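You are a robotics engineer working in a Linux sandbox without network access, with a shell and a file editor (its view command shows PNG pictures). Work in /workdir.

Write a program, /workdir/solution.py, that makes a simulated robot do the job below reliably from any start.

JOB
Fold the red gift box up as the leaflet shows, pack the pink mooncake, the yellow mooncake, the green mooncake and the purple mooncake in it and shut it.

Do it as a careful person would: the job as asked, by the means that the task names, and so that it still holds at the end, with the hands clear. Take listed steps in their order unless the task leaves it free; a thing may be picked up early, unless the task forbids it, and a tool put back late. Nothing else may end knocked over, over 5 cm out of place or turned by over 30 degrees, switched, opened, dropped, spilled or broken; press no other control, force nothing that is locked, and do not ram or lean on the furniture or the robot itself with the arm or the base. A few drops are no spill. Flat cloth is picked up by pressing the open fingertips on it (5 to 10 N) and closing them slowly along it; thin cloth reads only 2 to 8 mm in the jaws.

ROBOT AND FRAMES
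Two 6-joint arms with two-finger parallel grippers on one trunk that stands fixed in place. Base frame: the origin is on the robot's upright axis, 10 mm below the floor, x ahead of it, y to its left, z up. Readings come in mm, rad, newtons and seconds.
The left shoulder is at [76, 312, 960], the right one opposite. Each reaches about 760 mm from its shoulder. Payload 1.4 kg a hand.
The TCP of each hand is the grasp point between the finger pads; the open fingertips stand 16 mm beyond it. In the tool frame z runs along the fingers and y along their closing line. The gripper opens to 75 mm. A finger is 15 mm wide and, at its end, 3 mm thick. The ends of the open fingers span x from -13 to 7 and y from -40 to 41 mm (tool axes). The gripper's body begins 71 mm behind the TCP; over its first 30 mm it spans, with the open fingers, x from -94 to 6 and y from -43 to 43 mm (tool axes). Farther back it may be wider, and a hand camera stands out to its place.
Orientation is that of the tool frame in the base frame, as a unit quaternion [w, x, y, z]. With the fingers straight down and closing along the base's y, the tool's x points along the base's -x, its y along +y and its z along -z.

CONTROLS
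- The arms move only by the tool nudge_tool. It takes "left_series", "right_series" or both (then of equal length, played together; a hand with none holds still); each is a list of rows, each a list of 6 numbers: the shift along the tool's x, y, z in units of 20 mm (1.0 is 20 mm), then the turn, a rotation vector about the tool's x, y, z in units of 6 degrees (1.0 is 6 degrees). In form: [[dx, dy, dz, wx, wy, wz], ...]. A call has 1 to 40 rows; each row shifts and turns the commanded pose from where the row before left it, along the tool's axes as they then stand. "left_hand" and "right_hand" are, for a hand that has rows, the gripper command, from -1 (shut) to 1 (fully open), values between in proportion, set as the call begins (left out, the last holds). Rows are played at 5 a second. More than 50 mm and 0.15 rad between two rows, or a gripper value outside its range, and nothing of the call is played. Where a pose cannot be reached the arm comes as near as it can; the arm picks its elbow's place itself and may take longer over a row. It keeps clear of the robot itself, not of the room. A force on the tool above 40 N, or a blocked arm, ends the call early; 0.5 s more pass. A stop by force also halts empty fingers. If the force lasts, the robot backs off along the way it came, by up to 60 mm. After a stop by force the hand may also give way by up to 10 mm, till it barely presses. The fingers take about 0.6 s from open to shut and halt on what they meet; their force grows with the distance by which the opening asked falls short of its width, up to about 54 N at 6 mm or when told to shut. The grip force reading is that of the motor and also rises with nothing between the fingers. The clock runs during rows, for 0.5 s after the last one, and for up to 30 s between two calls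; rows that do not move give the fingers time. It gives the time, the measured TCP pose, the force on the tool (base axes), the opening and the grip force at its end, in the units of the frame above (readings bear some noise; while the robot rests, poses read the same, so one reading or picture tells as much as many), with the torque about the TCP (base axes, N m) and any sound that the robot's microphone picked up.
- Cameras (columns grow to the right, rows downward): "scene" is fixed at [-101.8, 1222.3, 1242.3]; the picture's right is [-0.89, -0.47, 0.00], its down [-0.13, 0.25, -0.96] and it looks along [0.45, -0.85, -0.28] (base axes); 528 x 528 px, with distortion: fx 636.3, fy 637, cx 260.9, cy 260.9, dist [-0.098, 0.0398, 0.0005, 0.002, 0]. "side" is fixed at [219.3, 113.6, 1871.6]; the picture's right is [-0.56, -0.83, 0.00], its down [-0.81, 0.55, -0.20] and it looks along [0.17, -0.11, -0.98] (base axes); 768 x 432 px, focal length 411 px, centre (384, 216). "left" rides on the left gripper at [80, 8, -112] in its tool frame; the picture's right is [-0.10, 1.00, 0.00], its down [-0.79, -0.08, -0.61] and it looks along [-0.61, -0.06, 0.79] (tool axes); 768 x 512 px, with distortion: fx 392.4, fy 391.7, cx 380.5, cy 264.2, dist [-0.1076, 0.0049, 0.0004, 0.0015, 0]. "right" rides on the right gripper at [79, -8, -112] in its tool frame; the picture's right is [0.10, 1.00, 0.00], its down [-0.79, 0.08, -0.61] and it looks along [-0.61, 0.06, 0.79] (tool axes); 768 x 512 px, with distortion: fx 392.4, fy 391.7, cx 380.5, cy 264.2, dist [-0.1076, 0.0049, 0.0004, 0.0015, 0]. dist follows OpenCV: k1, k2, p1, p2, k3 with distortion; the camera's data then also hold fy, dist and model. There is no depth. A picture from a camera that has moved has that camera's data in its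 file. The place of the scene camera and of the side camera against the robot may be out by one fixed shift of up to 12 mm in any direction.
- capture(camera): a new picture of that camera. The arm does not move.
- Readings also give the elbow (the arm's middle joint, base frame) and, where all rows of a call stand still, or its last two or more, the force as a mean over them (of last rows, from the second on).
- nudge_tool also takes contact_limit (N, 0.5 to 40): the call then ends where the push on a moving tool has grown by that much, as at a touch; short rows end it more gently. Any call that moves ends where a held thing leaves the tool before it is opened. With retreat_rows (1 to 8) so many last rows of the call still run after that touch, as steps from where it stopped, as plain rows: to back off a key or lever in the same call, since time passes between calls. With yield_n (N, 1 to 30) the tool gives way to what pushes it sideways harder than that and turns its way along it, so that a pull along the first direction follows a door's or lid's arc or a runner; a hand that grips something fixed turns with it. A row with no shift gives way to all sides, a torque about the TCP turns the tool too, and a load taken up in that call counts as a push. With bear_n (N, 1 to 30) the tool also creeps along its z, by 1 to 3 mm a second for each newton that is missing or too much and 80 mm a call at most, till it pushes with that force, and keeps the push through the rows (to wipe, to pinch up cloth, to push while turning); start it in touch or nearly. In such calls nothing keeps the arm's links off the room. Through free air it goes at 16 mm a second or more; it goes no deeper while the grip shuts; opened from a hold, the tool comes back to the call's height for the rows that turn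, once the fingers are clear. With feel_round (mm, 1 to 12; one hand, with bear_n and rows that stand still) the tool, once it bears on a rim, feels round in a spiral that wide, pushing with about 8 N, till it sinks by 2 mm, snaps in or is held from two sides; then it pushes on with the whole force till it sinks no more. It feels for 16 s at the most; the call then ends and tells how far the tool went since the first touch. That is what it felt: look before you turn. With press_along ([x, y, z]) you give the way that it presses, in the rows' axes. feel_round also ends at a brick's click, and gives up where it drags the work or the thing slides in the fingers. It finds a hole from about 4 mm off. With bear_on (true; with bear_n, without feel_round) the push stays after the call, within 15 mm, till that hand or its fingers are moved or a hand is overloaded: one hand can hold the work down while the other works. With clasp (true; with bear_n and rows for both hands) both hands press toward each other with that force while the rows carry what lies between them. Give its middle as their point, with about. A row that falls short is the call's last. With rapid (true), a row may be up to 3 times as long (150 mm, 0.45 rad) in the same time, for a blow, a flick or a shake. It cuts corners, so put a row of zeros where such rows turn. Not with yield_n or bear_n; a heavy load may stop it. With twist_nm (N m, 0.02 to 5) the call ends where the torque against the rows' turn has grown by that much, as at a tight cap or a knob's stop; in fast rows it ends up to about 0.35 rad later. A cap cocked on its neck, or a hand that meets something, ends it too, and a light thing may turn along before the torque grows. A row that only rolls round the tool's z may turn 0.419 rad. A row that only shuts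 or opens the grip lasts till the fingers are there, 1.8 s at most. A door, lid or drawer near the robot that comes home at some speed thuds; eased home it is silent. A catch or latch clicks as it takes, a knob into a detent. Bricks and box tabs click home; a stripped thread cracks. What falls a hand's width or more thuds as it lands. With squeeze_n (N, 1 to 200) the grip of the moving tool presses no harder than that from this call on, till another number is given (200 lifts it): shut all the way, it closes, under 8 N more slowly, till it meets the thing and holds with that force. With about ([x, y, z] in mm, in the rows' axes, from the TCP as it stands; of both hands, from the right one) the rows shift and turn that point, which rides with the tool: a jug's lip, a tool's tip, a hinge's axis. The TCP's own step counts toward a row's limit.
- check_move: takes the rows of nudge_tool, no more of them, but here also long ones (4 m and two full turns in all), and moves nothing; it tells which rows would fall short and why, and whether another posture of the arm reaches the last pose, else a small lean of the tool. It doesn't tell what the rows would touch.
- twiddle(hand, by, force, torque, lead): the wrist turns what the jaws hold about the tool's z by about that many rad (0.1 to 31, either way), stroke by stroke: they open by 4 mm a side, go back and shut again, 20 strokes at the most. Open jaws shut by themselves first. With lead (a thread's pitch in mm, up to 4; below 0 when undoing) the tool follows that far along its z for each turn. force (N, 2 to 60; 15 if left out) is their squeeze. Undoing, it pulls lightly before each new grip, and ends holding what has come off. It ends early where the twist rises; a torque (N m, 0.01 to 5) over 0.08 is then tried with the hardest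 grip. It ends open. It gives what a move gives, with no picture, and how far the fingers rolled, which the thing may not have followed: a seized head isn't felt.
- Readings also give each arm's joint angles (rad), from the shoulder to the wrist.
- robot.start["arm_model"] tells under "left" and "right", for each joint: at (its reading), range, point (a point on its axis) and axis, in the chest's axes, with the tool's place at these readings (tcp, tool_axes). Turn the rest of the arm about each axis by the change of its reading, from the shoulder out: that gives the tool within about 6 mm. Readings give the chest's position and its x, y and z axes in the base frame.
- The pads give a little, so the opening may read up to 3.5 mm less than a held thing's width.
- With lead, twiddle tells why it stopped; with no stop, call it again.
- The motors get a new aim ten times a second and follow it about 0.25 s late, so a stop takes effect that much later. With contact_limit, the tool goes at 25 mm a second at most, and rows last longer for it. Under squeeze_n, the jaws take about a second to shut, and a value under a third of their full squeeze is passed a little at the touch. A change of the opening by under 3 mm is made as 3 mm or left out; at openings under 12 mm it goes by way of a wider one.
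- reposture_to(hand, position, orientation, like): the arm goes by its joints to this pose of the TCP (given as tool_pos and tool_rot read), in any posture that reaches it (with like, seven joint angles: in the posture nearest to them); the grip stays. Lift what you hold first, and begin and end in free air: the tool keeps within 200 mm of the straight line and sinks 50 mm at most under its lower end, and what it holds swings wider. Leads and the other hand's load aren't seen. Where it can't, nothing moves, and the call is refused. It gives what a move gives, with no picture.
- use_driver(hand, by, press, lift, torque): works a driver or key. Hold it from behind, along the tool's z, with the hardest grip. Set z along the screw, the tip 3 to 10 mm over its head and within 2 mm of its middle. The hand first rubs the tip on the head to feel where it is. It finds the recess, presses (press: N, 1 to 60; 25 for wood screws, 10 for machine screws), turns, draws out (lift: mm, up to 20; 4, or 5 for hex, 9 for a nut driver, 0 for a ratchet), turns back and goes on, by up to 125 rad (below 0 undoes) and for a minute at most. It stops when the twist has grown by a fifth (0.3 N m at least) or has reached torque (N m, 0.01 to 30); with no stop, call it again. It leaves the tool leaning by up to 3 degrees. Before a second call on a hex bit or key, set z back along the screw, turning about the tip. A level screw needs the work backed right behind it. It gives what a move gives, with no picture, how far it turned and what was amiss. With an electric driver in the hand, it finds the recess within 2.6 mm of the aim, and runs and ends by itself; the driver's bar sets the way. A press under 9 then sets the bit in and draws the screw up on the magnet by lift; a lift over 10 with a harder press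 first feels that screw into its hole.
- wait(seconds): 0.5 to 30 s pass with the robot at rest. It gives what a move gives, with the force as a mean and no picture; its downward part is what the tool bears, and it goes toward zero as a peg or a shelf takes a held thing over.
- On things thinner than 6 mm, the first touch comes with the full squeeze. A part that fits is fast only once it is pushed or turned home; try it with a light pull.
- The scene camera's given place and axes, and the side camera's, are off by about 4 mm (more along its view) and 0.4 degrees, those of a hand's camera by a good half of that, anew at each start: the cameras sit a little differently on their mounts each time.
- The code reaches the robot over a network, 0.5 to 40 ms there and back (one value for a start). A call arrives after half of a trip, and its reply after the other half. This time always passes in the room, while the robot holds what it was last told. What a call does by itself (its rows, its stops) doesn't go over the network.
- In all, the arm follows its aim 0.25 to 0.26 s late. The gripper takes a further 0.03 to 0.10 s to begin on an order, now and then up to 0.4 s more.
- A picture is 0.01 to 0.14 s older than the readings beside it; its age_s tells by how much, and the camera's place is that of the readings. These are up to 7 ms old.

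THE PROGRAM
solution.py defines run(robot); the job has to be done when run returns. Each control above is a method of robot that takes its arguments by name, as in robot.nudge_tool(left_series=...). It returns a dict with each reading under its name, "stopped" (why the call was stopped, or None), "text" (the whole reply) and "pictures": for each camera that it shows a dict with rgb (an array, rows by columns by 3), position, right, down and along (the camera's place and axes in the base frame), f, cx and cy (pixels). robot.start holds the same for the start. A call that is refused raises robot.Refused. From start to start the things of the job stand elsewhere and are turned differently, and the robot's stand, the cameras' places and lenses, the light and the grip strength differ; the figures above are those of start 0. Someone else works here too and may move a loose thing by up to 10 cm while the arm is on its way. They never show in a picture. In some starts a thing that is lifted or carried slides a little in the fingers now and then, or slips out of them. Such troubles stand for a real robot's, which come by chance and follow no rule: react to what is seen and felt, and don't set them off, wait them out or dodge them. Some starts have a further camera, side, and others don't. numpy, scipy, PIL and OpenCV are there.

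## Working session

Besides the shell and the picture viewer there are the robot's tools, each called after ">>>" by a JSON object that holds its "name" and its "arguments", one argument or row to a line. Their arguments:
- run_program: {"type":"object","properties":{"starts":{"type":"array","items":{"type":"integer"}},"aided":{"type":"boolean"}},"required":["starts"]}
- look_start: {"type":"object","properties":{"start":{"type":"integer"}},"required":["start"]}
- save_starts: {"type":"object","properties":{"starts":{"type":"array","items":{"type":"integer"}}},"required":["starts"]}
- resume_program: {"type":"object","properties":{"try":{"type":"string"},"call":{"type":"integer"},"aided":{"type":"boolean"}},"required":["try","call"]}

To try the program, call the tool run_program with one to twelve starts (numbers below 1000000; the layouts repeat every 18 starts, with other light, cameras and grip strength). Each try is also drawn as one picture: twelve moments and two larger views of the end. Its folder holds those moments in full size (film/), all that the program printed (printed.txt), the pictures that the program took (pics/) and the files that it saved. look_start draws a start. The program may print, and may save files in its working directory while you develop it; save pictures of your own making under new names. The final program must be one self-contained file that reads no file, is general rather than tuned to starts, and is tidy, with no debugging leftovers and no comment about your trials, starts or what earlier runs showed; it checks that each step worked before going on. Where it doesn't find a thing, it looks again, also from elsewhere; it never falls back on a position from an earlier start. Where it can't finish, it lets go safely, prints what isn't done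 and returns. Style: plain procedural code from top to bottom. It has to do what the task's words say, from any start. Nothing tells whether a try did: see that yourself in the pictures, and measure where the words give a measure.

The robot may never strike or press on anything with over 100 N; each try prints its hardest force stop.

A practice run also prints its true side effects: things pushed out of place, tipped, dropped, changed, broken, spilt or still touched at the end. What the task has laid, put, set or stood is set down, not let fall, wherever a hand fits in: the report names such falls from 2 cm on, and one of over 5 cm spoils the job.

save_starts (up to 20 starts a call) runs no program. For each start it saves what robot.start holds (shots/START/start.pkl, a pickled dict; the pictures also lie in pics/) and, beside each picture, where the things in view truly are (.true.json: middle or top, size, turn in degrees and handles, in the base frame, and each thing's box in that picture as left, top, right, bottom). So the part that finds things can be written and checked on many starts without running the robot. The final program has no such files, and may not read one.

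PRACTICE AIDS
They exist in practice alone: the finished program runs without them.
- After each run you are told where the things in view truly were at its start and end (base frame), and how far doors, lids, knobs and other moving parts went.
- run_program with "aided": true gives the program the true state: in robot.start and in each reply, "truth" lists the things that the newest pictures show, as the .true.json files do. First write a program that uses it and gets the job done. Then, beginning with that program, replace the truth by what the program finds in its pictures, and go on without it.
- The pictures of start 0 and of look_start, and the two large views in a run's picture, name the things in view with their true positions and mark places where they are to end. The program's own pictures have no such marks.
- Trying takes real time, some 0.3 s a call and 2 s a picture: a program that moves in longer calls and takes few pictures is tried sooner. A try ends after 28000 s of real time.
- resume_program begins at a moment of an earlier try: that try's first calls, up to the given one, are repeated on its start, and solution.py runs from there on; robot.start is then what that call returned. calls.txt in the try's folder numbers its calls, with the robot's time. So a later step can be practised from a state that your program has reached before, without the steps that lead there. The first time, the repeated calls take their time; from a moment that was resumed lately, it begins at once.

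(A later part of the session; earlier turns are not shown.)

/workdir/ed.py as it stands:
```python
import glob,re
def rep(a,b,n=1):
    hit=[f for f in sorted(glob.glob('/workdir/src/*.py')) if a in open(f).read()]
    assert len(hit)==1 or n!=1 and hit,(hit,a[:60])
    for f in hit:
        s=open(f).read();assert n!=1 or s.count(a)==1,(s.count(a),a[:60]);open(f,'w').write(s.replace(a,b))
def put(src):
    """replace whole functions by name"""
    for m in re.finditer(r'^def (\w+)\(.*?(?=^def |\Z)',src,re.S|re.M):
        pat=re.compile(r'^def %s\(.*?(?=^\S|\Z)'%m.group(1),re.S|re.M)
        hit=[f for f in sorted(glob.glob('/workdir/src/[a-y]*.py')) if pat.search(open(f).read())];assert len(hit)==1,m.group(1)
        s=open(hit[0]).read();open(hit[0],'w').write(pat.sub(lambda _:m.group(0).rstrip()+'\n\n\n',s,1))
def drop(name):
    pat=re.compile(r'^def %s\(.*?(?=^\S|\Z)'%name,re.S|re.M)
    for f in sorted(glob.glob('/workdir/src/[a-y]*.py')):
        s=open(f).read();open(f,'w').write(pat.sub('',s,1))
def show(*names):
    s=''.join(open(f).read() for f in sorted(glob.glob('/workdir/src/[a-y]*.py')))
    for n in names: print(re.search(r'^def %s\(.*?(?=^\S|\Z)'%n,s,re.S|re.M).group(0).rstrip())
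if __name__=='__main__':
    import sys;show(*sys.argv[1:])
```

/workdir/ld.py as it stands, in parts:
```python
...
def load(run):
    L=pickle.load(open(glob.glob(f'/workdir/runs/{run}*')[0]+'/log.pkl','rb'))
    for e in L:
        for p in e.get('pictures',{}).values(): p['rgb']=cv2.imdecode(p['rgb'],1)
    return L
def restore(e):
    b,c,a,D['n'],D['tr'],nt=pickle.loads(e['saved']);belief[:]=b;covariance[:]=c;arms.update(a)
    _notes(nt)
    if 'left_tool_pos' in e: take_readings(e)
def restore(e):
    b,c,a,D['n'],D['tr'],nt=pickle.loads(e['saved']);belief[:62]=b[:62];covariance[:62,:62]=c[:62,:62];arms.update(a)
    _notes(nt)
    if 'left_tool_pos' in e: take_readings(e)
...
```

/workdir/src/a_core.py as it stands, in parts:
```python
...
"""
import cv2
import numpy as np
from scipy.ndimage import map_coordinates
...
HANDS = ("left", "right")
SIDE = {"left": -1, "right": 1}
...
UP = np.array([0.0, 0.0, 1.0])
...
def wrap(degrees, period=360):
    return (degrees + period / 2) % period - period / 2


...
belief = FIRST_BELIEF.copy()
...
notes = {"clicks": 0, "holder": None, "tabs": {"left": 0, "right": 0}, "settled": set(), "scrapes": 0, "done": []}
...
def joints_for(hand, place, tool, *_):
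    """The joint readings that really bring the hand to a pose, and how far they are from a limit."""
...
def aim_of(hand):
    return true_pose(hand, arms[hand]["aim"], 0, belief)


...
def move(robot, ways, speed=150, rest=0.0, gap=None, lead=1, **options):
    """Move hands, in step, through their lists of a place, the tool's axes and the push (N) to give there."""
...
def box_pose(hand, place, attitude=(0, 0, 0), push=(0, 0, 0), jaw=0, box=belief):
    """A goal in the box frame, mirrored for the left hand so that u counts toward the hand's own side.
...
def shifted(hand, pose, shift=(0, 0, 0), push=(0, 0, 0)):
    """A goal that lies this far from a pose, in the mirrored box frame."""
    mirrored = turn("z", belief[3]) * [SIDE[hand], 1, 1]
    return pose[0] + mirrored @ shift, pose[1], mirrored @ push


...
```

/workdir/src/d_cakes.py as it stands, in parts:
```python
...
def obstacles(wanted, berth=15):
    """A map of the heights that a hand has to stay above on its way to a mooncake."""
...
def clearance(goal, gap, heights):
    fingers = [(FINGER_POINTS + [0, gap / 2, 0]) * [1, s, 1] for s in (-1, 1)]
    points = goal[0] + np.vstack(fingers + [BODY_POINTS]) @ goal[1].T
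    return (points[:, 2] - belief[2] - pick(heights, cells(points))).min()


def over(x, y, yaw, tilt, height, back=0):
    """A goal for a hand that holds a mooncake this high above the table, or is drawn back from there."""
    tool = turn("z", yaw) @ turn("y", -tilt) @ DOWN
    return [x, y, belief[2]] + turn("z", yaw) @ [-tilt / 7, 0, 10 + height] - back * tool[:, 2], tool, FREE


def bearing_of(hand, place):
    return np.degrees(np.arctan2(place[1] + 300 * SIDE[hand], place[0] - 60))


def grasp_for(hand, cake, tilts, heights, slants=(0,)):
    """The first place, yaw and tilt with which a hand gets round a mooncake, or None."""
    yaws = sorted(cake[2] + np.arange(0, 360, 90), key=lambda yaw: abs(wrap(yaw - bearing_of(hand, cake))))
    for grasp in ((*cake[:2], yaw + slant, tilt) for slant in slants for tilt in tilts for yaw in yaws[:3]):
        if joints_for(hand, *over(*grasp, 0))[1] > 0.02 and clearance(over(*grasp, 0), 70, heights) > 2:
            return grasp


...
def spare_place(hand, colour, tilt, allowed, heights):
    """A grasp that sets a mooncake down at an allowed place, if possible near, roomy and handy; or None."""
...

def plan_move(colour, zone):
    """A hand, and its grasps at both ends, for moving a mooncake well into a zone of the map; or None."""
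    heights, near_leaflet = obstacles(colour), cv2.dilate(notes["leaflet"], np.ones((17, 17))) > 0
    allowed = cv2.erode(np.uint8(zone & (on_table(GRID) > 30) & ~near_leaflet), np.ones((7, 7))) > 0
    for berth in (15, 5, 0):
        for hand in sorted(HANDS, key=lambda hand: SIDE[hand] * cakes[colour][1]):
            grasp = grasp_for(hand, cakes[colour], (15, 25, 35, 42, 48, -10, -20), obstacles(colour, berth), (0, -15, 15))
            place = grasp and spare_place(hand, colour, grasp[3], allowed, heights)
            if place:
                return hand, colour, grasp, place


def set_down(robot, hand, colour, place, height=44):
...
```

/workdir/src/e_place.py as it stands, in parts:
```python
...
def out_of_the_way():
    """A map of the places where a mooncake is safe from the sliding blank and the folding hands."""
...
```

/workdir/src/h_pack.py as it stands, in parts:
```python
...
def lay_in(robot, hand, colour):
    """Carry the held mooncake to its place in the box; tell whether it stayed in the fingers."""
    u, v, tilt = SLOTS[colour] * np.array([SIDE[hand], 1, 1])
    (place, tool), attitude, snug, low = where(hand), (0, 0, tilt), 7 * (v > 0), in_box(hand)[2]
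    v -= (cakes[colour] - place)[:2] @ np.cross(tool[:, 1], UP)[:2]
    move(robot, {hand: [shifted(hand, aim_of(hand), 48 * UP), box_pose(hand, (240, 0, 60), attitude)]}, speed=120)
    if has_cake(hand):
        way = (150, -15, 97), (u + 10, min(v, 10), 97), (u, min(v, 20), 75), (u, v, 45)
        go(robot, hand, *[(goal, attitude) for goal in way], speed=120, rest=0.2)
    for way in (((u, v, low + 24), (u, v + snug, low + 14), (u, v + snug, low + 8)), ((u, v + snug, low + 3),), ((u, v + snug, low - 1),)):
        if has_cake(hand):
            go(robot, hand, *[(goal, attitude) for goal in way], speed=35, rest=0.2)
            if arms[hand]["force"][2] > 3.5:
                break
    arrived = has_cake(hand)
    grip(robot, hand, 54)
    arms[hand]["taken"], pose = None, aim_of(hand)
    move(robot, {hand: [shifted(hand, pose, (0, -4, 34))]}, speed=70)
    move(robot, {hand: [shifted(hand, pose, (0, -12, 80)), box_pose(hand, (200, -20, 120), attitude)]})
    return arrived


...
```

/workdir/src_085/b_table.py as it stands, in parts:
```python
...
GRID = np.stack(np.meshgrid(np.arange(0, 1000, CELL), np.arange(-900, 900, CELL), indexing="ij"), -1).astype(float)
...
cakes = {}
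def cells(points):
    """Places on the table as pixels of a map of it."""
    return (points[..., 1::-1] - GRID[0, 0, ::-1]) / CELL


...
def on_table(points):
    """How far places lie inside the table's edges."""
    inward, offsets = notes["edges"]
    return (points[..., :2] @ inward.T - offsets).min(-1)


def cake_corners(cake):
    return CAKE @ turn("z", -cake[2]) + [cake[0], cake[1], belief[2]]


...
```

```bash
cd /workdir && ./w 090_start58 70 135 f
```

```text
70 drag l(107 11 16)e(-1 -2 0)F(0 0 2) r(107 -12 16)e(-2 -1 0)F(1 1 2) 
71 drag l(107 11 2)e(2 -1 -1)F(-1 2 4) r(107 -12 2)e(-1 -3 -3)F(-1 3 4) 
72 drag l(47 -19 2)e(-1 -7 -1)F(3 3 5) r(158 -87 2)e(3 -13 -3)F(-3 4 9) RGB=382,2,747/-88 
73 drag l(47 -19 62)e(-4 8 4)F(0 0 -1) r(158 -87 62)e(-2 9 4)F(0 0 0) 
78 LOOK (99 46 100 100) e(-1.1 -0.4 -0.5)
awkward ['pink']
78 STEP raising the back wall t=0 GM=519,353,757/104 PM=597,-219,757/-142 PM=690,253,757/15 RGB=382,2,747/-88 YM=539,-329,757/-94
79 curl_wi r(98 195 14)e(-2 0 3)F(0 0 1)g68.0/0 
80 curl_wi r(99 195 -1)e(0 -1 3)F(-1 1 2)g68.0/0 
81 curl_wi r(99 194 1)e(2 -9 -11)F(-3 3 14)g67.7/0 
82 curl_wi r(99 194 1)e(0 -6 -8)F(0 1 15)g67.7/0 
83 curl_wi r(99 194 1)e(0 -6 -9)F(1 1 16)g60.2/9 LOW=-3 LWT=9 
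84 curl_wi r(95 194 4)e(0 -6 -9)F(5 -2 21)g60.2/8 RLW=5 
85 curl_wi r(94 194 8)e(1 -6 -9)F(3 0 20)g59.2/11 RLW=14 
86 curl_wi r(93 194 11)e(0 -6 -10)F(4 -2 21)g58.5/8 RLW=21 
87 curl_wi r(91 194 15)e(0 -5 -11)F(4 -2 21)g56.8/8 RLW=30 
88 curl_wi r(89 194 18)e(4 -5 -13)F(3 2 20)g44.5/12 LWT=2 RLW=32 
89 curl_wi r(89 194 18)e(7 -4 -8)F(2 0 8)g50.0/0 LOW=0 RLW=7 
90 let_go r(121 191 60)e(-1 2 -1)F(-1 4 -1)g50.3/0 LWT=0 RLW=9 
95 LOOK (100 64 100 100) e(-0.5 -1.0 -0.5) RLW=9-0
96 curl_wi r(98 195 14)e(-2 -2 2)F(0 0 1)g67.7/0 LOW=-3 LWT=8 
97 curl_wi r(99 196 -1)e(0 -2 2)F(0 0 2)g67.7/0 
98 curl_wi r(99 194 1)e(1 -9 -11)F(-2 4 13)g67.7/0 
99 curl_wi r(99 194 1)e(-1 -6 -8)F(-1 2 14)g67.3/0 
100 curl_wi r(99 194 1)e(-1 -6 -8)F(1 2 16)g59.8/9 LWT=2 
101 curl_wi r(95 194 4)e(1 -6 -9)F(5 -1 20)g59.5/7 RLW=14 
102 curl_wi r(94 194 8)e(1 -6 -9)F(3 -1 20)g58.1/8 RLW=23 
103 curl_wi r(93 194 11)e(0 -5 -10)F(4 -1 20)g56.8/9 RLW=31 
104 curl_wi r(91 194 15)e(0 -5 -10)F(4 1 20)g54.7/8 RLW=39 
105 curl_wi r(88 194 17)e(4 -5 -12)F(5 1 21)g44.9/11 RLW=42 
106 curl_wi r(88 194 17)e(8 -2 -7)F(1 1 9)g50.3/0 RLW=18 
107 let_go r(121 191 61)e(-1 0 -1)F(-2 3 0)g51.0/0 LOW=0 LWT=0 
112 LOOK (100 79 100 100) e(-0.9 -0.5 0.2) RLW=18+0
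113 back_wa r(145 190 85)e(1 -7 -2)F(-1 -4 0) 
114 hold l(45 -25 15)e(1 0 0)F(1 -1 1) 
115 hold l(45 -25 1)e(1 -1 2)F(0 -1 3) 
116 hold l(46 -26 3)e(5 -5 -6)F(-1 1 19) 
117 back_wa r(135 190 48)e(-1 -1 0)F(1 1 1) 
118 back_wa r(65 190 38)e(1 3 8)F(1 4 0) PM=602,-151,760/-142t7 
119 back_wa r(77 6 131)e(-3 -18 -6)F(0 3 1) PM=602,-151,757/-143 
120 back_wa r(69 121 124)e(-1 0 0)F(0 -4 0) 
121 back_wa r(149 106 144)e(1 1 -1)F(-1 -4 0) 
122 let_go l(132 -31 57)e(-2 7 2)F(0 2 -1) RGB=379,6,747/-88 
127 LOOK (69 100 100 100) e(-0.6 -0.5 -0.7) BW=0+0
128 back_wa r(145 190 85)e(0 -6 -1)F(-1 -5 1) 
129 hold l(45 -25 15)e(1 -1 -1)F(1 -1 1) 
130 hold l(45 -25 1)e(1 0 2)F(1 -1 4) 
131 hold l(46 -26 3)e(4 -5 -6)F(-1 1 19) 
132 back_wa r(135 190 48)e(-1 0 5)F(1 2 3) 
133 back_wa r(65 190 38)e(2 3 9)F(1 3 1) PM=596,-134,757/-178 RGB=382,5,747/-88 
134 back_wa r(77 6 132)e(-2 -17 -5)F(1 3 -2) 
135 back_wa r(69 122 123)e(-1 3 1)F(0 -3 1) 
```

```bash
cd /workdir && for d in runs/086* runs/089* runs/090*; do echo -n "$d: "; grep "LOOK" $d/out.txt | grep -o "RLW=[0-9-]*[+-][0-9]*$\|BW=[0-9]*[+-][0-9]*$" | head -16 | tr '\n' ' '; echo; done | cut -c1-250
```

```text
runs/086_start37: RLW=13+0 BW=48-1 BW=43-1 
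runs/086_start38: RLW=16+0 BW=47+0 BW=41-1 RLW=54+3 RLW=98+0 
runs/086_start41: RLW=16+0 BW=47-0 BW=41-0 RLW=55+2 RLW=98+0 
runs/086_start42: RLW=17+0 BW=49-1 BW=42-0 RLW=55+4 RLW=98+0 
runs/086_start45: RLW=17+0 BW=49-1 BW=43-0 RLW=55+15 RLW=55+27 RLW=98+0 
runs/086_start47: RLW=18+1 BW=49-0 BW=44-1 RLW=55-1 RLW=98+0 
runs/086_start48: RLW=8+0 RLW=22+1 BW=47-0 BW=41-0 RLW=55+4 RLW=98+0 
runs/086_start51: RLW=15+1 BW=47-0 BW=43-0 RLW=55+3 RLW=98+0 
runs/086_start52: RLW=8-0 RLW=15-0 BW=49-0 BW=43+0 RLW=55+13 RLW=55+14 RLW=98+0 
runs/086_start53: RLW=15+0 BW=48-1 BW=42-0 RLW=54+2 RLW=98+0 
runs/089_start109: RLW=8-0 RLW=13-0 BW=46-0 BW=41-0 RLW=55+15 RLW=55+16 RLW=98+0 
runs/089_start55: RLW=14+1 BW=47-1 BW=43-1 BW=86+1 RLW=55+37 RLW=55+39 RLW=98-0 
runs/089_start73: RLW=14+1 BW=47-1 BW=43-1 RLW=55+7 RLW=55+7 RLW=98+0 
runs/090_start54: RLW=17+0 BW=49-0 BW=43-0 RLW=54+1 RLW=98+0 
runs/090_start57: RLW=16+1 BW=49-0 BW=43-0 RLW=55+2 RLW=98-0 
runs/090_start58: RLW=9-0 RLW=18+0 BW=0+0 BW=0+0 BW=0-0 BW=0+0 BW=0+0 BW=0+0 BW=0+0 BW=0+0 BW=0+0 BW=0+0 BW=0+0 BW=0+0 BW=48-0 BW=42-1 
runs/090_start61: RLW=13+0 BW=48-0 BW=43-0 RLW=55-2 RLW=98-0 
runs/090_start62: RLW=18+0 BW=49-0 BW=44+0 RLW=55+2 RLW=98+0 
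runs/090_start64: RLW=15+1 BW=48-0 BW=44-1 BW=88-0 RLW=55+4 RLW=98+0 
runs/090_start65: RLW=17+0 BW=47+0 BW=41-1 RLW=56+2 RLW=98+0 
runs/090_start67: RLW=16+1 BW=49+0 BW=44+0 RLW=55+0 RLW=98+0 
runs/090_start71: RLW=15+0 BW=48-0 BW=42+0 RLW=55+1 RLW=98-0 
runs/090_start91: RLW=16+1 BW=47-1 BW=43-1 BW=87+1 RLW=55-1 RLW=98+0 
```

```bash
cd /workdir && ./w 090_start58 50 79 ; ./w 090_start58 135 335 | grep -v "hold\|let_go" | grep "PM=\|MISH\|LOOK" | head -50; ls runs/090_start58; cat plan.py | head -40; cat ld.py
```

```text
50 calibra r(233 -40 183) 
 learn right 1.00 225 [425.4 65.1 749. -77.8]
53 STEP laying the blank ready t=0 GM=519,353,757/104 PM=597,-219,757/-142 PM=690,253,757/15 RGB=421,64,747/-78 YM=491,-309,757/-46
58 LOOK (99 86 100 100) e(0.0 0.0 0.0)
awkward ['pink', 'yellow']
59 take_ca r(390 -19 87)g70.0/0 
 spot yellow [-7.1 0.2 1. ]
 spot yellow [-0.7 -0.1 -0.6]
63 take_ca r(381 -16 9)g70.0/0 
64 grip r (0, 4, 2.4) (382 -15 10) g47.6/6 
65 set_dow r(410 27 27)g47.6/6 YM=539,-329,775/-94t1 
66 set_dow r(410 27 8)g47.6/7 YM=539,-329,757/-94 
67 grip r (64,) (410 27 9) g63.6/0 
68 set_dow r(410 26 128)g63.6/0 
awkward ['pink']
70 drag l(107 11 16) r(107 -12 16) 
71 drag l(107 11 2) r(107 -12 2) 
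72 drag l(47 -19 2) r(158 -87 2) RGB=382,2,747/-88 
73 drag l(47 -19 62) r(158 -87 62) 
78 LOOK (99 46 100 100) e(-1.1 -0.4 -0.5)
awkward ['pink']
78 STEP raising the back wall t=0 GM=519,353,757/104 PM=597,-219,757/-142 PM=690,253,757/15 RGB=382,2,747/-88 YM=539,-329,757/-94
79 curl_wi r(98 195 14)g68.0/0 
142 LOOK (97 99 100 100) e(-1.1 -0.4 0.0) BW=0+0
148 back_wa r(65 190 38) PM=598,-130,757/-177 
157 LOOK (94 95 100 100) e(-0.9 -0.7 -0.4) BW=0-0
163 back_wa r(65 190 38) PM=599,-127,757/-177 
172 LOOK (95 85 100 100) e(-0.8 0.0 -0.3) BW=0+0
MISHAP the back wall did not rise
184 LOOK (97 94 100 100) e(-0.8 -0.4 -0.2)
190 back_wa r(65 190 38) PM=602,-121,757/-176 RLW=16 
199 LOOK (95 81 99 100) e(-0.7 -0.8 0.2) BW=0+0
205 back_wa r(65 190 38) PM=604,-116,757/-176t1 
214 LOOK (96 93 99 100) e(-1.4 -0.9 -0.2) BW=0+0
220 back_wa r(65 190 38) PM=606,-111,757/-175 
229 LOOK (87 81 100 100) e(-1.2 -0.7 0.2) BW=0+0
235 back_wa r(65 190 38) PM=607,-105,757/-175 
244 LOOK (95 93 100 100) e(-0.6 -0.1 -0.5) BW=0+0
250 back_wa r(65 190 38) PM=620,-83,757/-175 RGB=379,32,747/-81 
259 LOOK (74 97 100 100) e(-0.9 -0.8 -0.1) BW=0+0
265 back_wa r(65 190 38) PM=630,-62,757/-171 RGB=380,40,747/-79 
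274 LOOK (97 98 100 100) e(-0.6 -0.8 -0.4) BW=0+0
MISHAP the back wall did not rise
286 LOOK (97 82 100 100) e(-0.6 -1.0 -0.3)
292 back_wa r(65 190 38)LIM-0.12 PM=637,-49,757/-168 RGB=379,46,747/-78 
301 LOOK (76 98 100 100) e(-0.9 -0.2 -0.2) BW=0+0
307 back_wa r(65 190 38)LIM-0.19 PM=640,-42,757/-167 
316 LOOK (97 100 100 100) e(-0.8 -0.9 -0.3) BW=0+0
322 back_wa r(65 190 38)LIM-0.25 BW=2 PM=658,-22,757/-148 RLW=24 
323 back_wa r(77 6 132)LIM-0.17 BW=103 L=6 PM=659,-19,757/-148 
331 LOOK (100 88 100 100) e(-0.9 -0.8 0.3) BW=48-0
331 STEP raising the front wall t=0 BW=48 GM=519,353,757/104 L=1 PM=659,-19,757/-148 PM=690,253,757/15 RGB=378,55,747/-77 RLW=19 YM=539,-329,757/-94
calls.txt
film
film.png
log.pkl
out.txt
pics
printed.txt
solution.py
from ld import *
import ld
T=pickle.load(open('truth18.pkl','rb'));W=pickle.load(open('worlds.pkl','rb'))
ims=[];S=.3;aw=[]
ld.say=lambda *a:aw.append(a[-1])
def px(p): p=np.array(p,float)[...,:2];return np.int32(np.stack([(560-p[...,1])*S,(850-p[...,0])*S],-1))
COL=dict(pink=(180,100,255),yellow=(0,200,230),green=(0,170,0),purple=(170,0,130))
for k in range(18):
    t=T[k];im=np.full((int(750*S),int(1300*S),3),255,np.uint8);t0=time.time()
    if k in W: b,n,c=pickle.loads(W[k]);notes.update(n)
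    else: notes.update(edges=(np.array([[1,0],[0,1],[0,-1.]]),np.array([180,-520,-430])),leaflet=np.float32(GRID[...,0]>790)*50)
    for p in GRID[(on_table(GRID)<0)]: cv2.circle(im,tuple(map(int,px(p))),1,(200,200,200),-1)
    for p in GRID[(notes['leaflet']>0)]: cv2.circle(im,tuple(map(int,px(p))),1,(200,160,100),-1)
    B=t['red gift box'];belief[:]=0;belief[:4]=*B['centre'],B['yaw']
    for c in COL: q=t[c+' mooncake'];cakes[c]=np.array([*q['centre'][:2],q['yaw']]);cv2.polylines(im,[cv2.convexHull(px(cake_corners(cakes[c])))],True,COL[c])
    o=[]
    for i in range(8):
        p=next_move()
        if not p: break
        h,c,g,q=p;o.append('%s:%s t%d y%d'%(c[:2],h[0],g[3],wrap(g[2]-bearing_of(h,g))));cv2.line(im,tuple(map(int,px(g))),tuple(map(int,px(q))),COL[c]);cakes[c]=np.array(q[:3])
    R=route();print(k,*o,'left',aw[-1],len(R),R[-1],'%.1fs'%(time.time()-t0))
    for i,r in enumerate([belief[[0,1,3]]]+R):
        st=np.zeros(74);st[[0,1,3]]=r
        m=np.zeros(im.shape[:2],np.uint8)
        for nme,(Rr,s) in panel_frames(st).items(): cv2.fillPoly(m,[px(FACES[nme][:len(FACES[nme])//2]@Rr.T+s)],1)
        cv2.drawContours(im,cv2.findContours(m,0,1)[0],-1,(0,0,0) if i==len(R) else (60,60,220))
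    for c in COL: cv2.fillConvexPoly(im,cv2.convexHull(px(cake_corners(cakes[c]))),COL[c])
    cv2.putText(im,str(k),(5,20),0,.7,(0,0,0),2);cv2.rectangle(im,(0,0),(im.shape[1]-1,im.shape[0]-1),(0,0,0));ims.append(im)
ims+=[ims[0]*0]*2
cv2.imwrite('v/m.png',np.vstack([np.hstack(ims[i:i+4]) for i in range(0,20,4)]))
import pickle,glob,sys,time
exec(''.join(open(f).read() for f in sorted(glob.glob('/workdir/src/*.py'))))
def load(run):
    L=pickle.load(open(glob.glob(f'/workdir/runs/{run}*')[0]+'/log.pkl','rb'))
    for e in L:
        for p in e.get('pictures',{}).values(): p['rgb']=cv2.imdecode(p['rgb'],1)
    return L
def restore(e):
    b,c,a,D['n'],D['tr'],nt=pickle.loads(e['saved']);belief[:]=b;covariance[:]=c;arms.update(a)
    _notes(nt)
    if 'left_tool_pos' in e: take_readings(e)
def restore(e):
    b,c,a,D['n'],D['tr'],nt=pickle.loads(e['saved']);belief[:62]=b[:62];covariance[:62,:62]=c[:62,:62];arms.update(a)
    _notes(nt)
    if 'left_tool_pos' in e: take_readings(e)
def shots_of(d):
    S,sv=pickle.load(open(d+'/shots.pkl','rb'));restore(dict(saved=sv))
    for s in S: s['rgb']=cv2.imdecode(s['rgb'],1);s['hidden']=cv2.imdecode(s['hidden'],0);s['red']=np.uint8(redness(s['rgb'])>.3)
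    return S
short=_short
```

```bash
cd /workdir && cat > t1.py <<'E'
from ld import *
L=load('090_start58')
e=[e for e in L if e['n']==78][-1];restore(e)
print(cakes,belief[:4],notes['edges'])
c='pink'
for berth in (15,5,0):
  h=obstacles(c,berth)
  for hand in HANDS:
    print(berth,hand,grasp_for(hand,cakes[c],(15,25,35,42,48,-10,-20),h,(0,-15,15)))
hand='right';cake=cakes[c]
yaws = sorted(cake[2] + np.arange(0, 360, 90), key=lambda yaw: abs(wrap(yaw - bearing_of(hand, cake))))
for yaw in yaws[:3]:
  for sl in (0,-15,15):
    print(wrap(yaw+sl),[(t,round(joints_for(hand,*over(*cake[:2],yaw+sl,t,0))[1],2),round(clearance(over(*cake[:2],yaw+sl,t,0),70,h))) for t in (15,25,35,42,48,-10,-20)])
im=np.uint8(np.clip(h*4,0,255));im=cv2.cvtColor(im,8);im[out_of_the_way(),1]+=60
cv2.fillConvexPoly(im, cv2.convexHull(np.int32(cells(cake_corners(cake)).round())), (255,0,255))
cv2.imwrite('v/m.png',cv2.resize(im[::-1,::-1],None,fx=3,fy=3,interpolation=0))
E
python3 t1.py; ls runs/090_start58/film
```

```text
{'pink': array([ 597.3, -217.8,   36.8]), 'yellow': array([ 540. , -330. ,   -3.6]), 'green': array([520.9, 354.2,  13.6]), 'purple': array([694.4, 255.3,  15.5])} [385.2   2.7 749.  -88.3] (array([[ 1. ,  0.1],
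       [-0.1,  1. ],
       [ 0.1, -1. ]]), array([ 309.5, -453.3, -536.7]))
15 left None
15 right (np.float64(597.291440625437), np.float64(-217.76053411969264), np.float64(36.76288658238131), 15)
5 left None
5 right (np.float64(597.291440625437), np.float64(-217.76053411969264), np.float64(36.76288658238131), 15)
0 left None
0 right (np.float64(597.291440625437), np.float64(-217.76053411969264), np.float64(36.76288658238131), 15)
36.76288658238133 [(15, np.float64(0.19), 8), (25, np.float64(0.59), 7), (35, np.float64(0.99), 7), (42, np.float64(1.15), 6), (48, np.float64(1.09), 6), (-10, np.float64(-0.83), 9), (-20, np.float64(-1.21), 8)]
21.762886582381327 [(15, np.float64(0.21), 8), (25, np.float64(0.66), 7), (35, np.float64(1.1), 7), (42, np.float64(1.28), 6), (48, np.float64(1.16), 6), (-10, np.float64(-0.9), 9), (-20, np.float64(-1.31), 8)]
51.76288658238133 [(15, np.float64(0.15), 8), (25, np.float64(0.48), 7), (35, np.float64(0.79), 7), (42, np.float64(0.98), 6), (48, np.float64(0.9), -1), (-10, np.float64(-0.71), 9), (-20, np.float64(-1.05), 8)]
-53.23711341761867 [(15, np.float64(0.08), 8), (25, np.float64(0.28), 7), (35, np.float64(0.45), 7), (42, np.float64(0.55), 6), (48, np.float64(0.63), 6), (-10, np.float64(-0.5), 9), (-20, np.float64(-0.75), 8)]
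-68.23711341761867 [(15, np.float64(0.01), 8), (25, np.float64(0.09), 7), (35, np.float64(0.13), 7), (42, np.float64(0.14), 6), (48, np.float64(0.13), 6), (-10, np.float64(-0.3), 9), (-20, np.float64(-0.46), 8)]
-38.23711341761867 [(15, np.float64(0.13), 8), (25, np.float64(0.44), 7), (35, np.float64(0.73), 7), (42, np.float64(0.92), 6), (48, np.float64(0.86), 6), (-10, np.float64(-0.67), 9), (-20, np.float64(-0.99), 8)]
126.76288658238133 [(15, np.float64(-0.17), 8), (25, np.float64(-0.42), 7), (35, np.float64(-0.68), 7), (42, np.float64(-0.87), 6), (48, np.float64(-1.04), 6), (-10, np.float64(0.15), 9), (-20, np.float64(0.19), 8)]
111.76288658238133 [(15, np.float64(-0.11), 8), (25, np.float64(-0.25), 7), (35, np.float64(-0.42), 7), (42, np.float64(-0.55), 6), (48, np.float64(-0.68), 6), (-10, np.float64(0.1), 9), (-20, np.float64(0.13), 8)]
141.76288658238133 [(15, np.float64(-0.27), 8), (25, np.float64(-0.55), 7), (35, np.float64(-0.89), 7), (42, np.float64(-1.12), 6), (48, np.float64(-1.32), 6), (-10, np.float64(-0.14), 9), (-20, np.float64(-0.11), 8)]
00_0s.png
01_84s.png
02_200s.png
03_404s.png
04_508s.png
05_637s.png
06_828s.png
07_906s.png
08_1024s.png
09_1109s.png
10_1186s.png
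11_1250s.png
```

View /workdir/v/m.png

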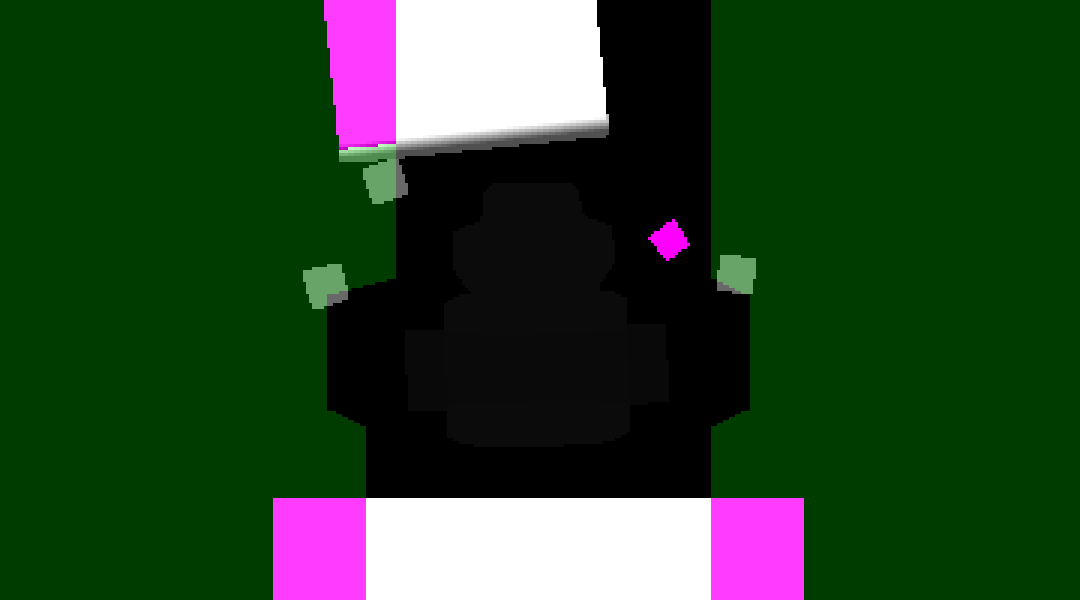

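```bash
cd /workdir && for d in runs/08[0-9]* runs/090*; do [ -f $d/out.txt ] && a=$(grep awkward $d/out.txt | tail -1) && [ "$a" != "awkward []" ] && echo "$d $a"; done; ./w 090_start65 360 420 | cut -c1-150 | grep -B12 -A12 "MISHAP"
```

```text
runs/080_start23 
runs/081_start23 
runs/082_start23 
runs/083_start23 
runs/084_start23 
runs/086_start37 awkward ['yellow']
runs/090_start58 awkward ['pink']
402 lay_in r(200 -20 120)g53.7/0 
407 LOOK (75 51 100 100) e(-0.4 0.0 0.0)
 PACKED yellow True True
408 pack l(260 0 150) 
409 take_ca l(453 -120 52)g70.0/0 
 spot green [ 0.7 3.5 89.8]
 spot green [-2. -2.2 0.2]
 spot green [ 0. -0. -0.]
415 take_ca l(454 -121 7)g70.0/0 
416 grip l (0, 4, 2.4) (453 -124 4) g47.6/6 GM=262,445,753/153 
 SOUND ["left: row 7 (row 7: the arm would meet the robot's body; short by 13.0 mm and 0.017 rad)"]
419 lay_in l(385 -86 58)g47.6/6 GM=304,385,806/163t1 
MISHAP a hand could not get to where it was sent
```

```bash
cd /workdir && ./w 090_start91 224 560 | cut -c1-170 | grep -B10 -A10 "MISHAP"; grep PACKED runs/090_start91/out.txt; cat runs/090_start91/printed.txt | cut -c1-400
```

```text
535 LOOK (38 79 100 100) e(0.0 1.8 -0.8) L=36+1 TF=76-4
536 shut_li l(110 95 40) 
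537 shut_li r(5 -44 185)g50.4/0 
538 shut_li r(5 -33 165)g50.4/0 TF=80 
539 shut_li l(5 80 14)LIM-0.02 
540 shut_li l(0 73 1)LIM0.02 
541 bear_do l(-2 74 21) GM=472,-93,746/-179 PM=414,-93,746/-179 PM=473,-155,746/92 RGB=435,-126,733/-89 TF=83 YM=416,-158,746/-177 
542 shut_li r(5 -33 120)g50.7/0 L=46 TF=117 
543 shut_li r(4 -38 111)g36.0/2 L=52 TF=124 
546 shut_li r(4 -52 59)g35.7/0 L=91 TF=89 
MISHAP stopped in row 19 (right hand): the force on the tool passed its limit at 40 N (the readings are from after the stop); the commanded pose is now the measured one
547 withdra l(9 67 -5)g19.8/0 
548 withdra l(41 64 76)g20.1/0 GM=469,-92,746/-177 PM=411,-93,746/-178 
549 withdra r(4 -53 62)g55.5/0 GM=475,-93,746/-177 PM=417,-94,746/-178 PM=477,-154,746/93 RGB=439,-126,733/-87 YM=421,-158,746/-176 
550 withdra r(14 -51 159)g55.5/0 
555 LOOK (30 91 100 100) e(0.6 0.9 -1.0) L=91-1 TF=88+2
END t=980 BL=719,-532,864/-127 BW=91 FW=89 GM=475,-93,746/-177 L=91 LBE=90 LFE=90 LIW=94 LLW=97 LOW=90 LWT=85 PM=417,-94,746/-178 PM=477,-154,746/93 RBE=90 RFE=90 RGB=439
   PACKED pink True False
   PACKED yellow True True
   PACKED green True True
   PACKED purple True True
```

```bash
cd /workdir && ./w 090_start91 536 550 f | cut -c1-200; python3 - <<'E'
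from ld import *
L=load('090_start91')
for e in L:
    if 543<=e['n']<=546 and 'text' in e: print(e['n'],e['text'][:900].replace('\n',' | '));print()
E
for d in runs/086* runs/089* runs/090*; do grep "shut_li r([-0-9]* -5[0-9] \(59\|60\|58\))" $d/out.txt | tail -1| cut -c1-100; done; ./w 090_start65 416 450 | cut -c1-150; grep -n "SOUND.*short" runs/090_start91/out.txt
```

```text
536 shut_li l(110 95 40)e(1 -7 3)F(1 -5 1) 
537 shut_li r(5 -44 185)e(1 1 -3)F(0 -1 2)g50.4/0 
538 shut_li r(5 -33 165)e(2 0 -2)F(0 0 3)g50.4/0 TF=80 
539 shut_li l(5 80 14)e(-3 -5 13)F(1 -5 1)LIM-0.02 
540 shut_li l(0 73 1)e(-2 2 21)F(0 0 0)LIM0.02 
541 bear_do l(-2 74 21)e(13 -5 -32)F(-1 4 10) GM=472,-93,746/-179 PM=414,-93,746/-179 PM=473,-155,746/92 RGB=435,-126,733/-89 TF=83 YM=416,-158,746/-177 
542 shut_li r(5 -33 120)e(0 -1 -6)F(0 -1 3)g50.7/0 L=46 TF=117 
543 shut_li r(4 -38 111)e(1 1 -3)F(0 -2 4)g36.0/2 L=52 TF=124 
546 shut_li r(4 -52 59)e(0 0 0)F(-1 1 3)g35.7/0 L=91 TF=89 
MISHAP stopped in row 19 (right hand): the force on the tool passed its limit at 40 N (the readings are from after the stop); the commanded pose is now the measured one
547 withdra l(9 67 -5)e(-5 1 7)F(-3 4 0)g19.8/0 
548 withdra l(41 64 76)e(0 2 -4)F(-1 1 -1)g20.1/0 GM=469,-92,746/-177 PM=411,-93,746/-178 
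549 withdra r(4 -53 62)e(2 -5 -1)F(0 1 -1)g55.5/0 GM=475,-93,746/-177 PM=417,-94,746/-178 PM=477,-154,746/93 RGB=439,-126,733/-87 YM=421,-158,746/-176 
550 withdra r(14 -51 159)e(-2 2 -1)F(0 -1 -1)g55.5/0 
543 t: 961.0 | left_tool_pos: [505.4, -115.2, 747.2] | left_tool_rot: [0.086, 0.076, 0.877, -0.466] | left_contact_force: [4.6, -1.6, 9.0] | left_wrist_torque: [-0.07, 0.14, -0.02] | left_finger_gap: 0.0 | left_gripper_force: 37.6 | left_joint angles: [0.532, 1.344, 0.0, 0.941, 0.129, 0.831, 0.653] | left_elbow: [299.0, 159.1, 1019.0] | right_tool_pos: [389.9, -126.3, 856.0] | right_tool_rot: [0.402, -0.579, 0.676, -0.213] | right_contact_force: [-1.9, -0.4, 3.6] | right_wrist_torque: [-0.05, 0.14, 0.07] | right_finger_gap: 36.0 | right_gripper_force: 1.5 | right_joint angles: [0.754, 0.187, 0.0, 2.574, -0.496, 1.995, -0.864] | right_elbow: [109.9, -252.8, 1219.0] | right joints allow a turn about the tool's z of: [2.967, -1.222] | chest position: [-0.3, 0.0, 960.1] | chest axes: [[1.0, 0.0, 0.0002], [0.0, 1.0, -0.0001], [-0.0002, 0.0001, 1.0]]

544 t: 965.2 | left_tool_pos: [505.8, -115.0, 750.4] | left_tool_rot: [0.086, 0.075, 0.875, -0.47] | left_contact_force: [-0.6, 1.1, 1.3] | left_mean force: [4.33, -1.38, 7.86] | left_wrist_torque: [0.01, 0.03, 0.0] | left_finger_gap: 0.0 | left_gripper_force: 37.8 | left_joint angles: [0.529, 1.339, 0.0, 0.948, 0.12, 0.822, 0.658] | left_elbow: [298.9, 160.1, 1020.9] | right_tool_pos: [389.2, -128.4, 808.0] | right_tool_rot: [-0.078, 0.705, -0.698, -0.105] | right_contact_force: [1.1, 1.3, 3.0] | right_mean force: [-5.33, 0.68, 11.35] | right_wrist_torque: [0.0, -0.01, 0.04] | right_finger_gap: 35.7 | right_gripper_force: 0.1 | right_joint angles: [0.473, 0.539, 0.0, 1.826, 0.691, 1.323, -1.098] | right_elbow: [199.0, -228.8,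 1185.9] | right joints allow a turn about the tool's z of: [3.316, -0.873] | chest position: [-0.2, 0.0, 960.1] | chest axes: [[1.0, 0.0, 0.0001], [0.0, 1.0, -0.0001], [-0.0001, 0.0001, 1.0]] | stops so far: 1, 

545 t: 965.9 | left_tool_pos: [506.7, -114.7, 751.4] | left_tool_rot: [0.087, 0.075, 0.875, -0.47] | left_contact_force: [-0.3, 0.5, 0.3] | left_wrist_torque: [0.0, -0.01, 0.02] | left_finger_gap: 0.0 | left_gripper_force: 37.9 | left_joint angles: [0.529, 1.337, 0.0, 0.948, 0.12, 0.82, 0.66] | left_elbow: [298.9, 160.1, 1020.9] | right_tool_pos: [389.4, -128.3, 808.0] | right_tool_rot: [-0.082, 0.702, -0.7, -0.1] | right_contact_force: [2.1, 0.7, 2.7] | right_wrist_torque: [-0.03, -0.03, 0.02] | right_finger_gap: 35.4 | right_gripper_force: 0.0 | right_joint angles: [0.475, 0.534, 0.0, 1.834, 0.677, 1.33, -1.087] | right_elbow: [196.9, -229.3, 1187.0] | chest position: [-0.2, -0.1, 960.1] | chest axes: [[1.0, 0.0, 0.0001], [0.0, 1.0, 0.0], [-0.0001, 0.0, 1.0]] | stops so far: 1, the hardest at 40 N

546 t: 966.7 | left_tool_pos: [506.7, -114.7, 751.4] | left_tool_rot: [0.087, 0.075, 0.875, -0.47] | left_contact_force: [-0.5, 0.6, 0.8] | left_wrist_torque: [0.03, 0.01, 0.04] | left_finger_gap: 0.0 | left_gripper_force: 38.2 | left_joint angles: [0.529, 1.337, 0.0, 0.948, 0.12, 0.82, 0.66] | left_elbow: [298.9, 160.1, 1020.9] | right_tool_pos: [389.4, -128.7, 807.9] | right_tool_rot: [-0.082, 0.702, -0.7, -0.102] | right_contact_force: [-0.9, 0.6, 1.1] | right_wrist_torque: [0.01, -0.06, -0.01] | right_finger_gap: 35.7 | right_gripper_force: 0.1 | right_joint angles: [0.473, 0.534, 0.0, 1.834, 0.679, 1.325, -1.089] | right_elbow: [197.9, -230.0, 1186.9] | chest position: [-0.2, -0.1, 960.1] | chest axes: [[1.0, 0.0, 0.0001], [0.0, 1.0, 0.0], [-0.0001, 0.0, 1.0]]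 | stops so far: 1, the hardest at 40 N

546 shut_li r(4 -52 59)e(0 0 0)F(-1 1 3)g35.7/0 L=91 TF=89  
416 grip l (0, 4, 2.4) (453 -124 4) g47.6/6 GM=262,445,753/153 
 SOUND ["left: row 7 (row 7: the arm would meet the robot's body; short by 13.0 mm and 0.017 rad)"]
419 lay_in l(385 -86 58)g47.6/6 GM=304,385,806/163t1 
MISHAP a hand could not get to where it was sent
423 set_dow l(454 -121 25)g47.6/6 GM=262,445,771/153t1 
424 set_dow l(454 -121 6)g47.6/6 GM=262,445,754/153 
425 grip l (64,) (453 -123 5) g63.6/0 
426 set_dow l(454 -121 126)g63.6/0 
427 withdra l(462 -114 131) 
428 withdra l(470 -114 223) 
429 withdra r(245 -4 185)g20.1/0 
430 withdra r(274 -6 272)g20.1/0LIM-0.21 
435 LOOK (67 98 100 100) e(-0.4 -0.1 0.1)
440 LOOK (79 83 100 100) e(-0.2 -0.1 0.1)
441 pack l(260 0 150) 
442 take_ca l(439 -124 87)g70.0/0 
 spot green [ 1.7 -0.9 90.2]
444 take_ca l(449 -116 9)g70.0/0 
445 grip l (0, 4, 2.4) (447 -118 7) g47.6/6 
446 set_dow l(282 -53 27)g47.6/7 GM=334,282,770/87 
447 set_dow l(282 -53 8)g47.6/6 GM=334,282,753/86 
448 grip l (64,) (281 -55 6) g63.6/0 
449 set_dow l(282 -53 128)g63.6/0 
222:   SOUND ["left hand out of reach, approached as far as the arm can: row 1 (row 1: the arm can't take that pose from this posture; short by 0.0 mm and 0.07 rad)"]
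```

```bash
cd /workdir && for d in runs/086* runs/089* runs/090*; do echo -n "${d#runs/} "; grep "shut_li r" $d/out.txt | tail -3| head -1 | cut -c1-100; done; python3 - <<'E'
from ld import *
L=load('090_start91')
for e in L:
    if e['n']==544: print(e['text'][-500:], e['stopped'])
E
```

```text
086_start37 086_start38 504 shut_li r(1 -53 63)e(6 3 -6)F(3 -1 6)g36.9/0 L=91 RLW=96 TF=89  
086_start41 526 shut_li r(1 -53 63)e(5 4 -4)F(2 -2 5)g35.9/0 L=91 TF=89  
086_start42 486 shut_li r(1 -53 63)e(5 5 -4)F(1 -3 6)g35.6/0 L=91 TF=89  
086_start45 472 shut_li r(1 -53 63)e(7 3 -4)F(2 -2 6)g35.9/0 L=91 TF=89  
086_start47 550 shut_li r(1 -53 63)e(4 4 -4)F(3 -2 7)g35.6/0 L=91 LWT=83 TF=89  
086_start48 498 shut_li r(1 -53 63)e(5 3 -6)F(1 -2 6)g35.9/0 L=91 TF=89  
086_start51 477 shut_li r(1 -53 63)e(7 4 -5)F(2 -1 5)g35.9/1 L=91 TF=89  
086_start52 513 shut_li r(1 -53 63)e(6 6 -3)F(2 -1 7)g35.5/0 L=91 TF=89  
086_start53 508 shut_li r(1 -53 63)e(5 3 -4)F(2 -2 8)g36.3/0 L=91 TF=89  
089_start109 557 shut_li r(1 -53 63)e(3 3 -4)F(2 -2 6)g35.9/0 L=91 TF=89  
089_start55 557 shut_li r(1 -53 63)e(9 6 -4)F(2 -2 7)g35.9/0 GM=488,-132,761/-176 L=92 PM=432,-137,761/-177 PM=4
089_start73 538 shut_li r(1 -53 63)e(5 3 -3)F(2 -2 7)g35.6/0 L=91 TF=89  
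090_start54 514 shut_li r(1 -53 63)e(7 3 -3)F(2 -2 6)g35.8/0 L=91 TF=89  
090_start57 494 shut_li r(1 -53 63)e(4 3 -3)F(2 -2 5)g35.8/0 L=91 TF=89  
090_start58 720 shut_li r(1 -53 63)e(4 4 -5)F(2 -3 5)g36.0/0 L=91 LWT=84 TF=89  
090_start61 580 shut_li r(1 -53 63)e(7 4 -6)F(2 -1 7)g35.8/0 L=91 LLW=96 RLW=96 TF=89  
090_start62 507 shut_li r(1 -53 63)e(3 6 -3)F(1 -2 7)g35.7/0 L=91 LOW=93 TF=89  
090_start64 498 shut_li r(1 -53 63)e(4 5 -5)F(3 -3 5)g35.7/0 L=91 LWT=79 TF=89  
090_start65 581 shut_li r(1 -53 63)e(5 5 -5)F(2 -2 5)g35.0/0 L=91 LLW=96 RLW=96 TF=89  
090_start67 483 shut_li r(1 -53 63)e(2 4 -3)F(2 -3 6)g35.5/0 L=91 TF=89  
090_start71 536 shut_li r(1 -53 63)e(4 4 -3)F(2 -2 6)g35.7/0 L=91 LOW=93 TF=89  
090_start91 542 shut_li r(5 -33 120)e(0 -1 -6)F(0 -1 3)g50.7/0 L=46 TF=117  
ripper_force: 0.1
right_joint angles: [0.473, 0.539, 0.0, 1.826, 0.691, 1.323, -1.098]
right_elbow: [199.0, -228.8, 1185.9]
right joints allow a turn about the tool's z of: [3.316, -0.873]
chest position: [-0.2, 0.0, 960.1]
chest axes: [[1.0, 0.0, 0.0001], [0.0, 1.0, -0.0001], [-0.0001, 0.0001, 1.0]]
stops so far: 1, the hardest at 40 N
stopped in row 19 (right hand): the force on the tool passed its limit at 40 N (the readings are from after the stop); the commanded pose is now the measured one stopped in row 19 (right hand): the force on the tool passed its limit at 40 N (the readings are from after the stop); the commanded pose is now the measured one
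```

```bash
cd /workdir && python3 - <<'E'
from ed import *
put('''def grasp_for(hand, cake, tilts, heights, slant=0):
    """The first place, yaw and tilt with which a hand gets round a mooncake, or None."""
    yaws = sorted(cake[2] + np.arange(0, 360, 90), key=lambda yaw: abs(wrap(yaw - bearing_of(hand, cake))))
    for grasp in ((*cake[:2], yaw + slant, tilt) for tilt in tilts for yaw in yaws[:3]):
        if joints_for(hand, *over(*grasp, 0))[1] > 0.02 and clearance(over(*grasp, 0), 70, heights) > 2:
            return grasp
''')
put('''def plan_move(colour, zone):
    """A hand, and its grasps at both ends, for moving a mooncake well into a zone of the map; or None."""
    heights, near_leaflet = obstacles(colour), cv2.dilate(notes["leaflet"], np.ones((17, 17))) > 0
    allowed = cv2.erode(np.uint8(zone & (on_table(GRID) > 30) & ~near_leaflet), np.ones((7, 7))) > 0
    hands = sorted(HANDS, key=lambda hand: SIDE[hand] * cakes[colour][1])
    for around in (obstacles(colour, berth) for berth in (15, 5, 0)):
        for hand, slant, tilt in product(hands, (0, -15, 15), (15, 25, 35, 42, 48, -10, -20)):
            grasp = grasp_for(hand, cakes[colour], [tilt], around, slant)
            place = grasp and spare_place(hand, colour, tilt, allowed, heights)
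            if place:
                return hand, colour, grasp, place
''')
rep('import cv2\n','from itertools import product\n\nimport cv2\n')
rep('''    move(robot, {hand: [shifted(hand, aim_of(hand), 48 * UP), box_pose(hand, (240, 0, 60), attitude)]}, speed=120)
''','''    clear = [shifted(hand, aim_of(hand), (0, ahead, 48)) for ahead in (0, max(330 - place[0], 0))]
    move(robot, {hand: clear + [box_pose(hand, (240, 0, 60), attitude)]}, speed=120)
''')
E
cat fake.py; cat lays.py | head -30; ls runs | grep -E "^0(7[0-9]|8[0-9])" | tr '\n' ' '
```

```text
"""kinematic dry run of the whole job: python3 fake.py layout"""
from ld import *
import ld
T=pickle.load(open('truth18.pkl','rb'));W=pickle.load(open('worlds.pkl','rb'))
k=int(sys.argv[1]);t=T[k];ld.say=lambda *a:None;ld.move=ld._move;ld.grip=ld._grip
if k in W: notes.update({a:b for a,b in pickle.loads(W[k])[1].items() if a in('edges','leaflet')})
else: notes.update(edges=(np.array([[1,0],[0,1],[0,-1.]]),np.array([180,-520,-430])),leaflet=np.float32(GRID[...,0]>790)*50)
B=t['red gift box'];belief[:4]=*B['centre'],B['yaw']
for c in SLOTS: q=t[c+' mooncake'];cakes[c]=np.array([*q['centre'][:2],q['yaw']])
for h,a in arms.items():
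    p=(np.array([230,-430*SIDE[h],960.]),DOWN);q=inverse(h,*p)[0];a.update(read=p,told=p,aim=q,joints=q,drift=np.zeros(6),push=FREE,mount=np.zeros(3),gap=75,taken=None)
ST={};
def caller():
    f=sys._getframe(2)
    while f.f_code.co_name in('go','move','grip','<dictcomp>'): f=f.f_back
    return ST.setdefault(f.f_code.co_name,[0,0,999,0])
class R:
    start={'pictures':{}};Refused=KeyError
    def wait(o,seconds): caller()[0]+=seconds
    def nudge_tool(o,**k):
        r={'stopped':None,'text':'heard: click'};s=caller();s[0]+=.5+max(len(k.get(h+'_series',[])) for h in HANDS)/5;s[3]+=1
        for h,a in arms.items():
            p,Rr=a['told'];V=BODY_POINTS@aim_of(h)[1].T+aim_of(h)[0];s[2]=min(s[2],np.max([V[:,0]-165,V[:,2]-888,abs(V[:,1])-435],0).min())
            r.update({h+'_tool_pos':p-16*Rr[:,2],h+'_tool_rot':np.roll(Rotation.from_matrix(Rr).as_quat(),1),h+'_contact_force':FREE,h+'_wrist_torque':FREE,h+'_finger_gap':(k[h+'_hand']+1)*37.5 if h+'_hand' in k else a['gap']})
        return r
e0=eased
def e1(h,p,Rr,push):
    o=e0(h,p,Rr,push);s=caller();s[1]=max(s[1],np.degrees(np.linalg.norm(unrot(Rr.T@o[1]))));return o
def lk(robot,expected={},*a,**k):
    stand_by(robot,[h for h in HANDS if h!=notes['holder']])
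    for n,a in expected.items():
        if n not in notes['settled']: belief[FOLD[n]]=a
    return []
ld.eased=e1;_sw=set_wing;ld.set_wing=lambda r,h:(_sw(r,h),settle({h+' lid wing':98}));ld.look=lk;ld.has_card=ld.has_cake=lambda h:True;ld.photograph=lambda *a:None;ld.spot_cake=lambda s,c:cakes[c]
try:
    for n,f in list(STEPS.items())[1:]: f(R())
except Unfinished as e: print('UNFINISHED',n,e)
print(k,'total %.0f s %d calls;'%(sum(s[0] for s in ST.values()),sum(s[3] for s in ST.values())),*['%s e%.0f c%.0f;'%(n,s[1],s[2]) for n,s in ST.items() if s[1]>1 or s[2]<5])
if len(sys.argv)>2: print(*['%s %.0f'%(n,s[0]) for n,s in ST.items()])
import json,glob,numpy as np,os
R={}
for d in sorted(glob.glob('shots/*'),key=lambda d:int(d[6:])):
    T={}
    for f in glob.glob(d+'/**/*.true.json',recursive=True):
        j=json.load(open(f));j=j if isinstance(j,list) else j.get('things',j)
        for t in j: T[t['name']]=t
    b=T.get('red gift box');k=int(d[6:])
    far=max([min(np.hypot(t['centre'][0]-60,t['centre'][1]-s) for s in(300,-300)) for n,t in T.items() if 'mooncake' in n and 'goal' not in n] or [0])
    R.setdefault(k%18,{}).setdefault((int(b['centre'][0]),int(b['centre'][1]),int(b['yaw'])) if b else None,[]).append((k,int(far)))
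for k in sorted(R): print(k,*['%s:%s far%d'%(p,','.join(str(a) for a,_ in v),max(f for _,f in v)) for p,v in R[k].items()])
070_start2 071_start2 072_start2 073_start2 074_start2 075_start2 077_start18 077_start19 077_start23 077_start25 077_start29 077_start31 077_start32 077_start35 078_start18 078_start20 078_start21 078_start24 078_start25 078_start27 079_start19 079_start21 079_start23 079_start28 079_start29 079_start31 079_start32 079_start35 080_start23 081_start23 082_start23 083_start23 084_start23 085_start18 085_start19 085_start21 085_start22 085_start25 085_start26 085_start28 085_start29 085_start31 085_start32 086_start37 086_start38 086_start41 086_start42 086_start45 086_start47 086_start48 086_start51 086_start52 086_start53 089_start109 089_start55 089_start73 
```

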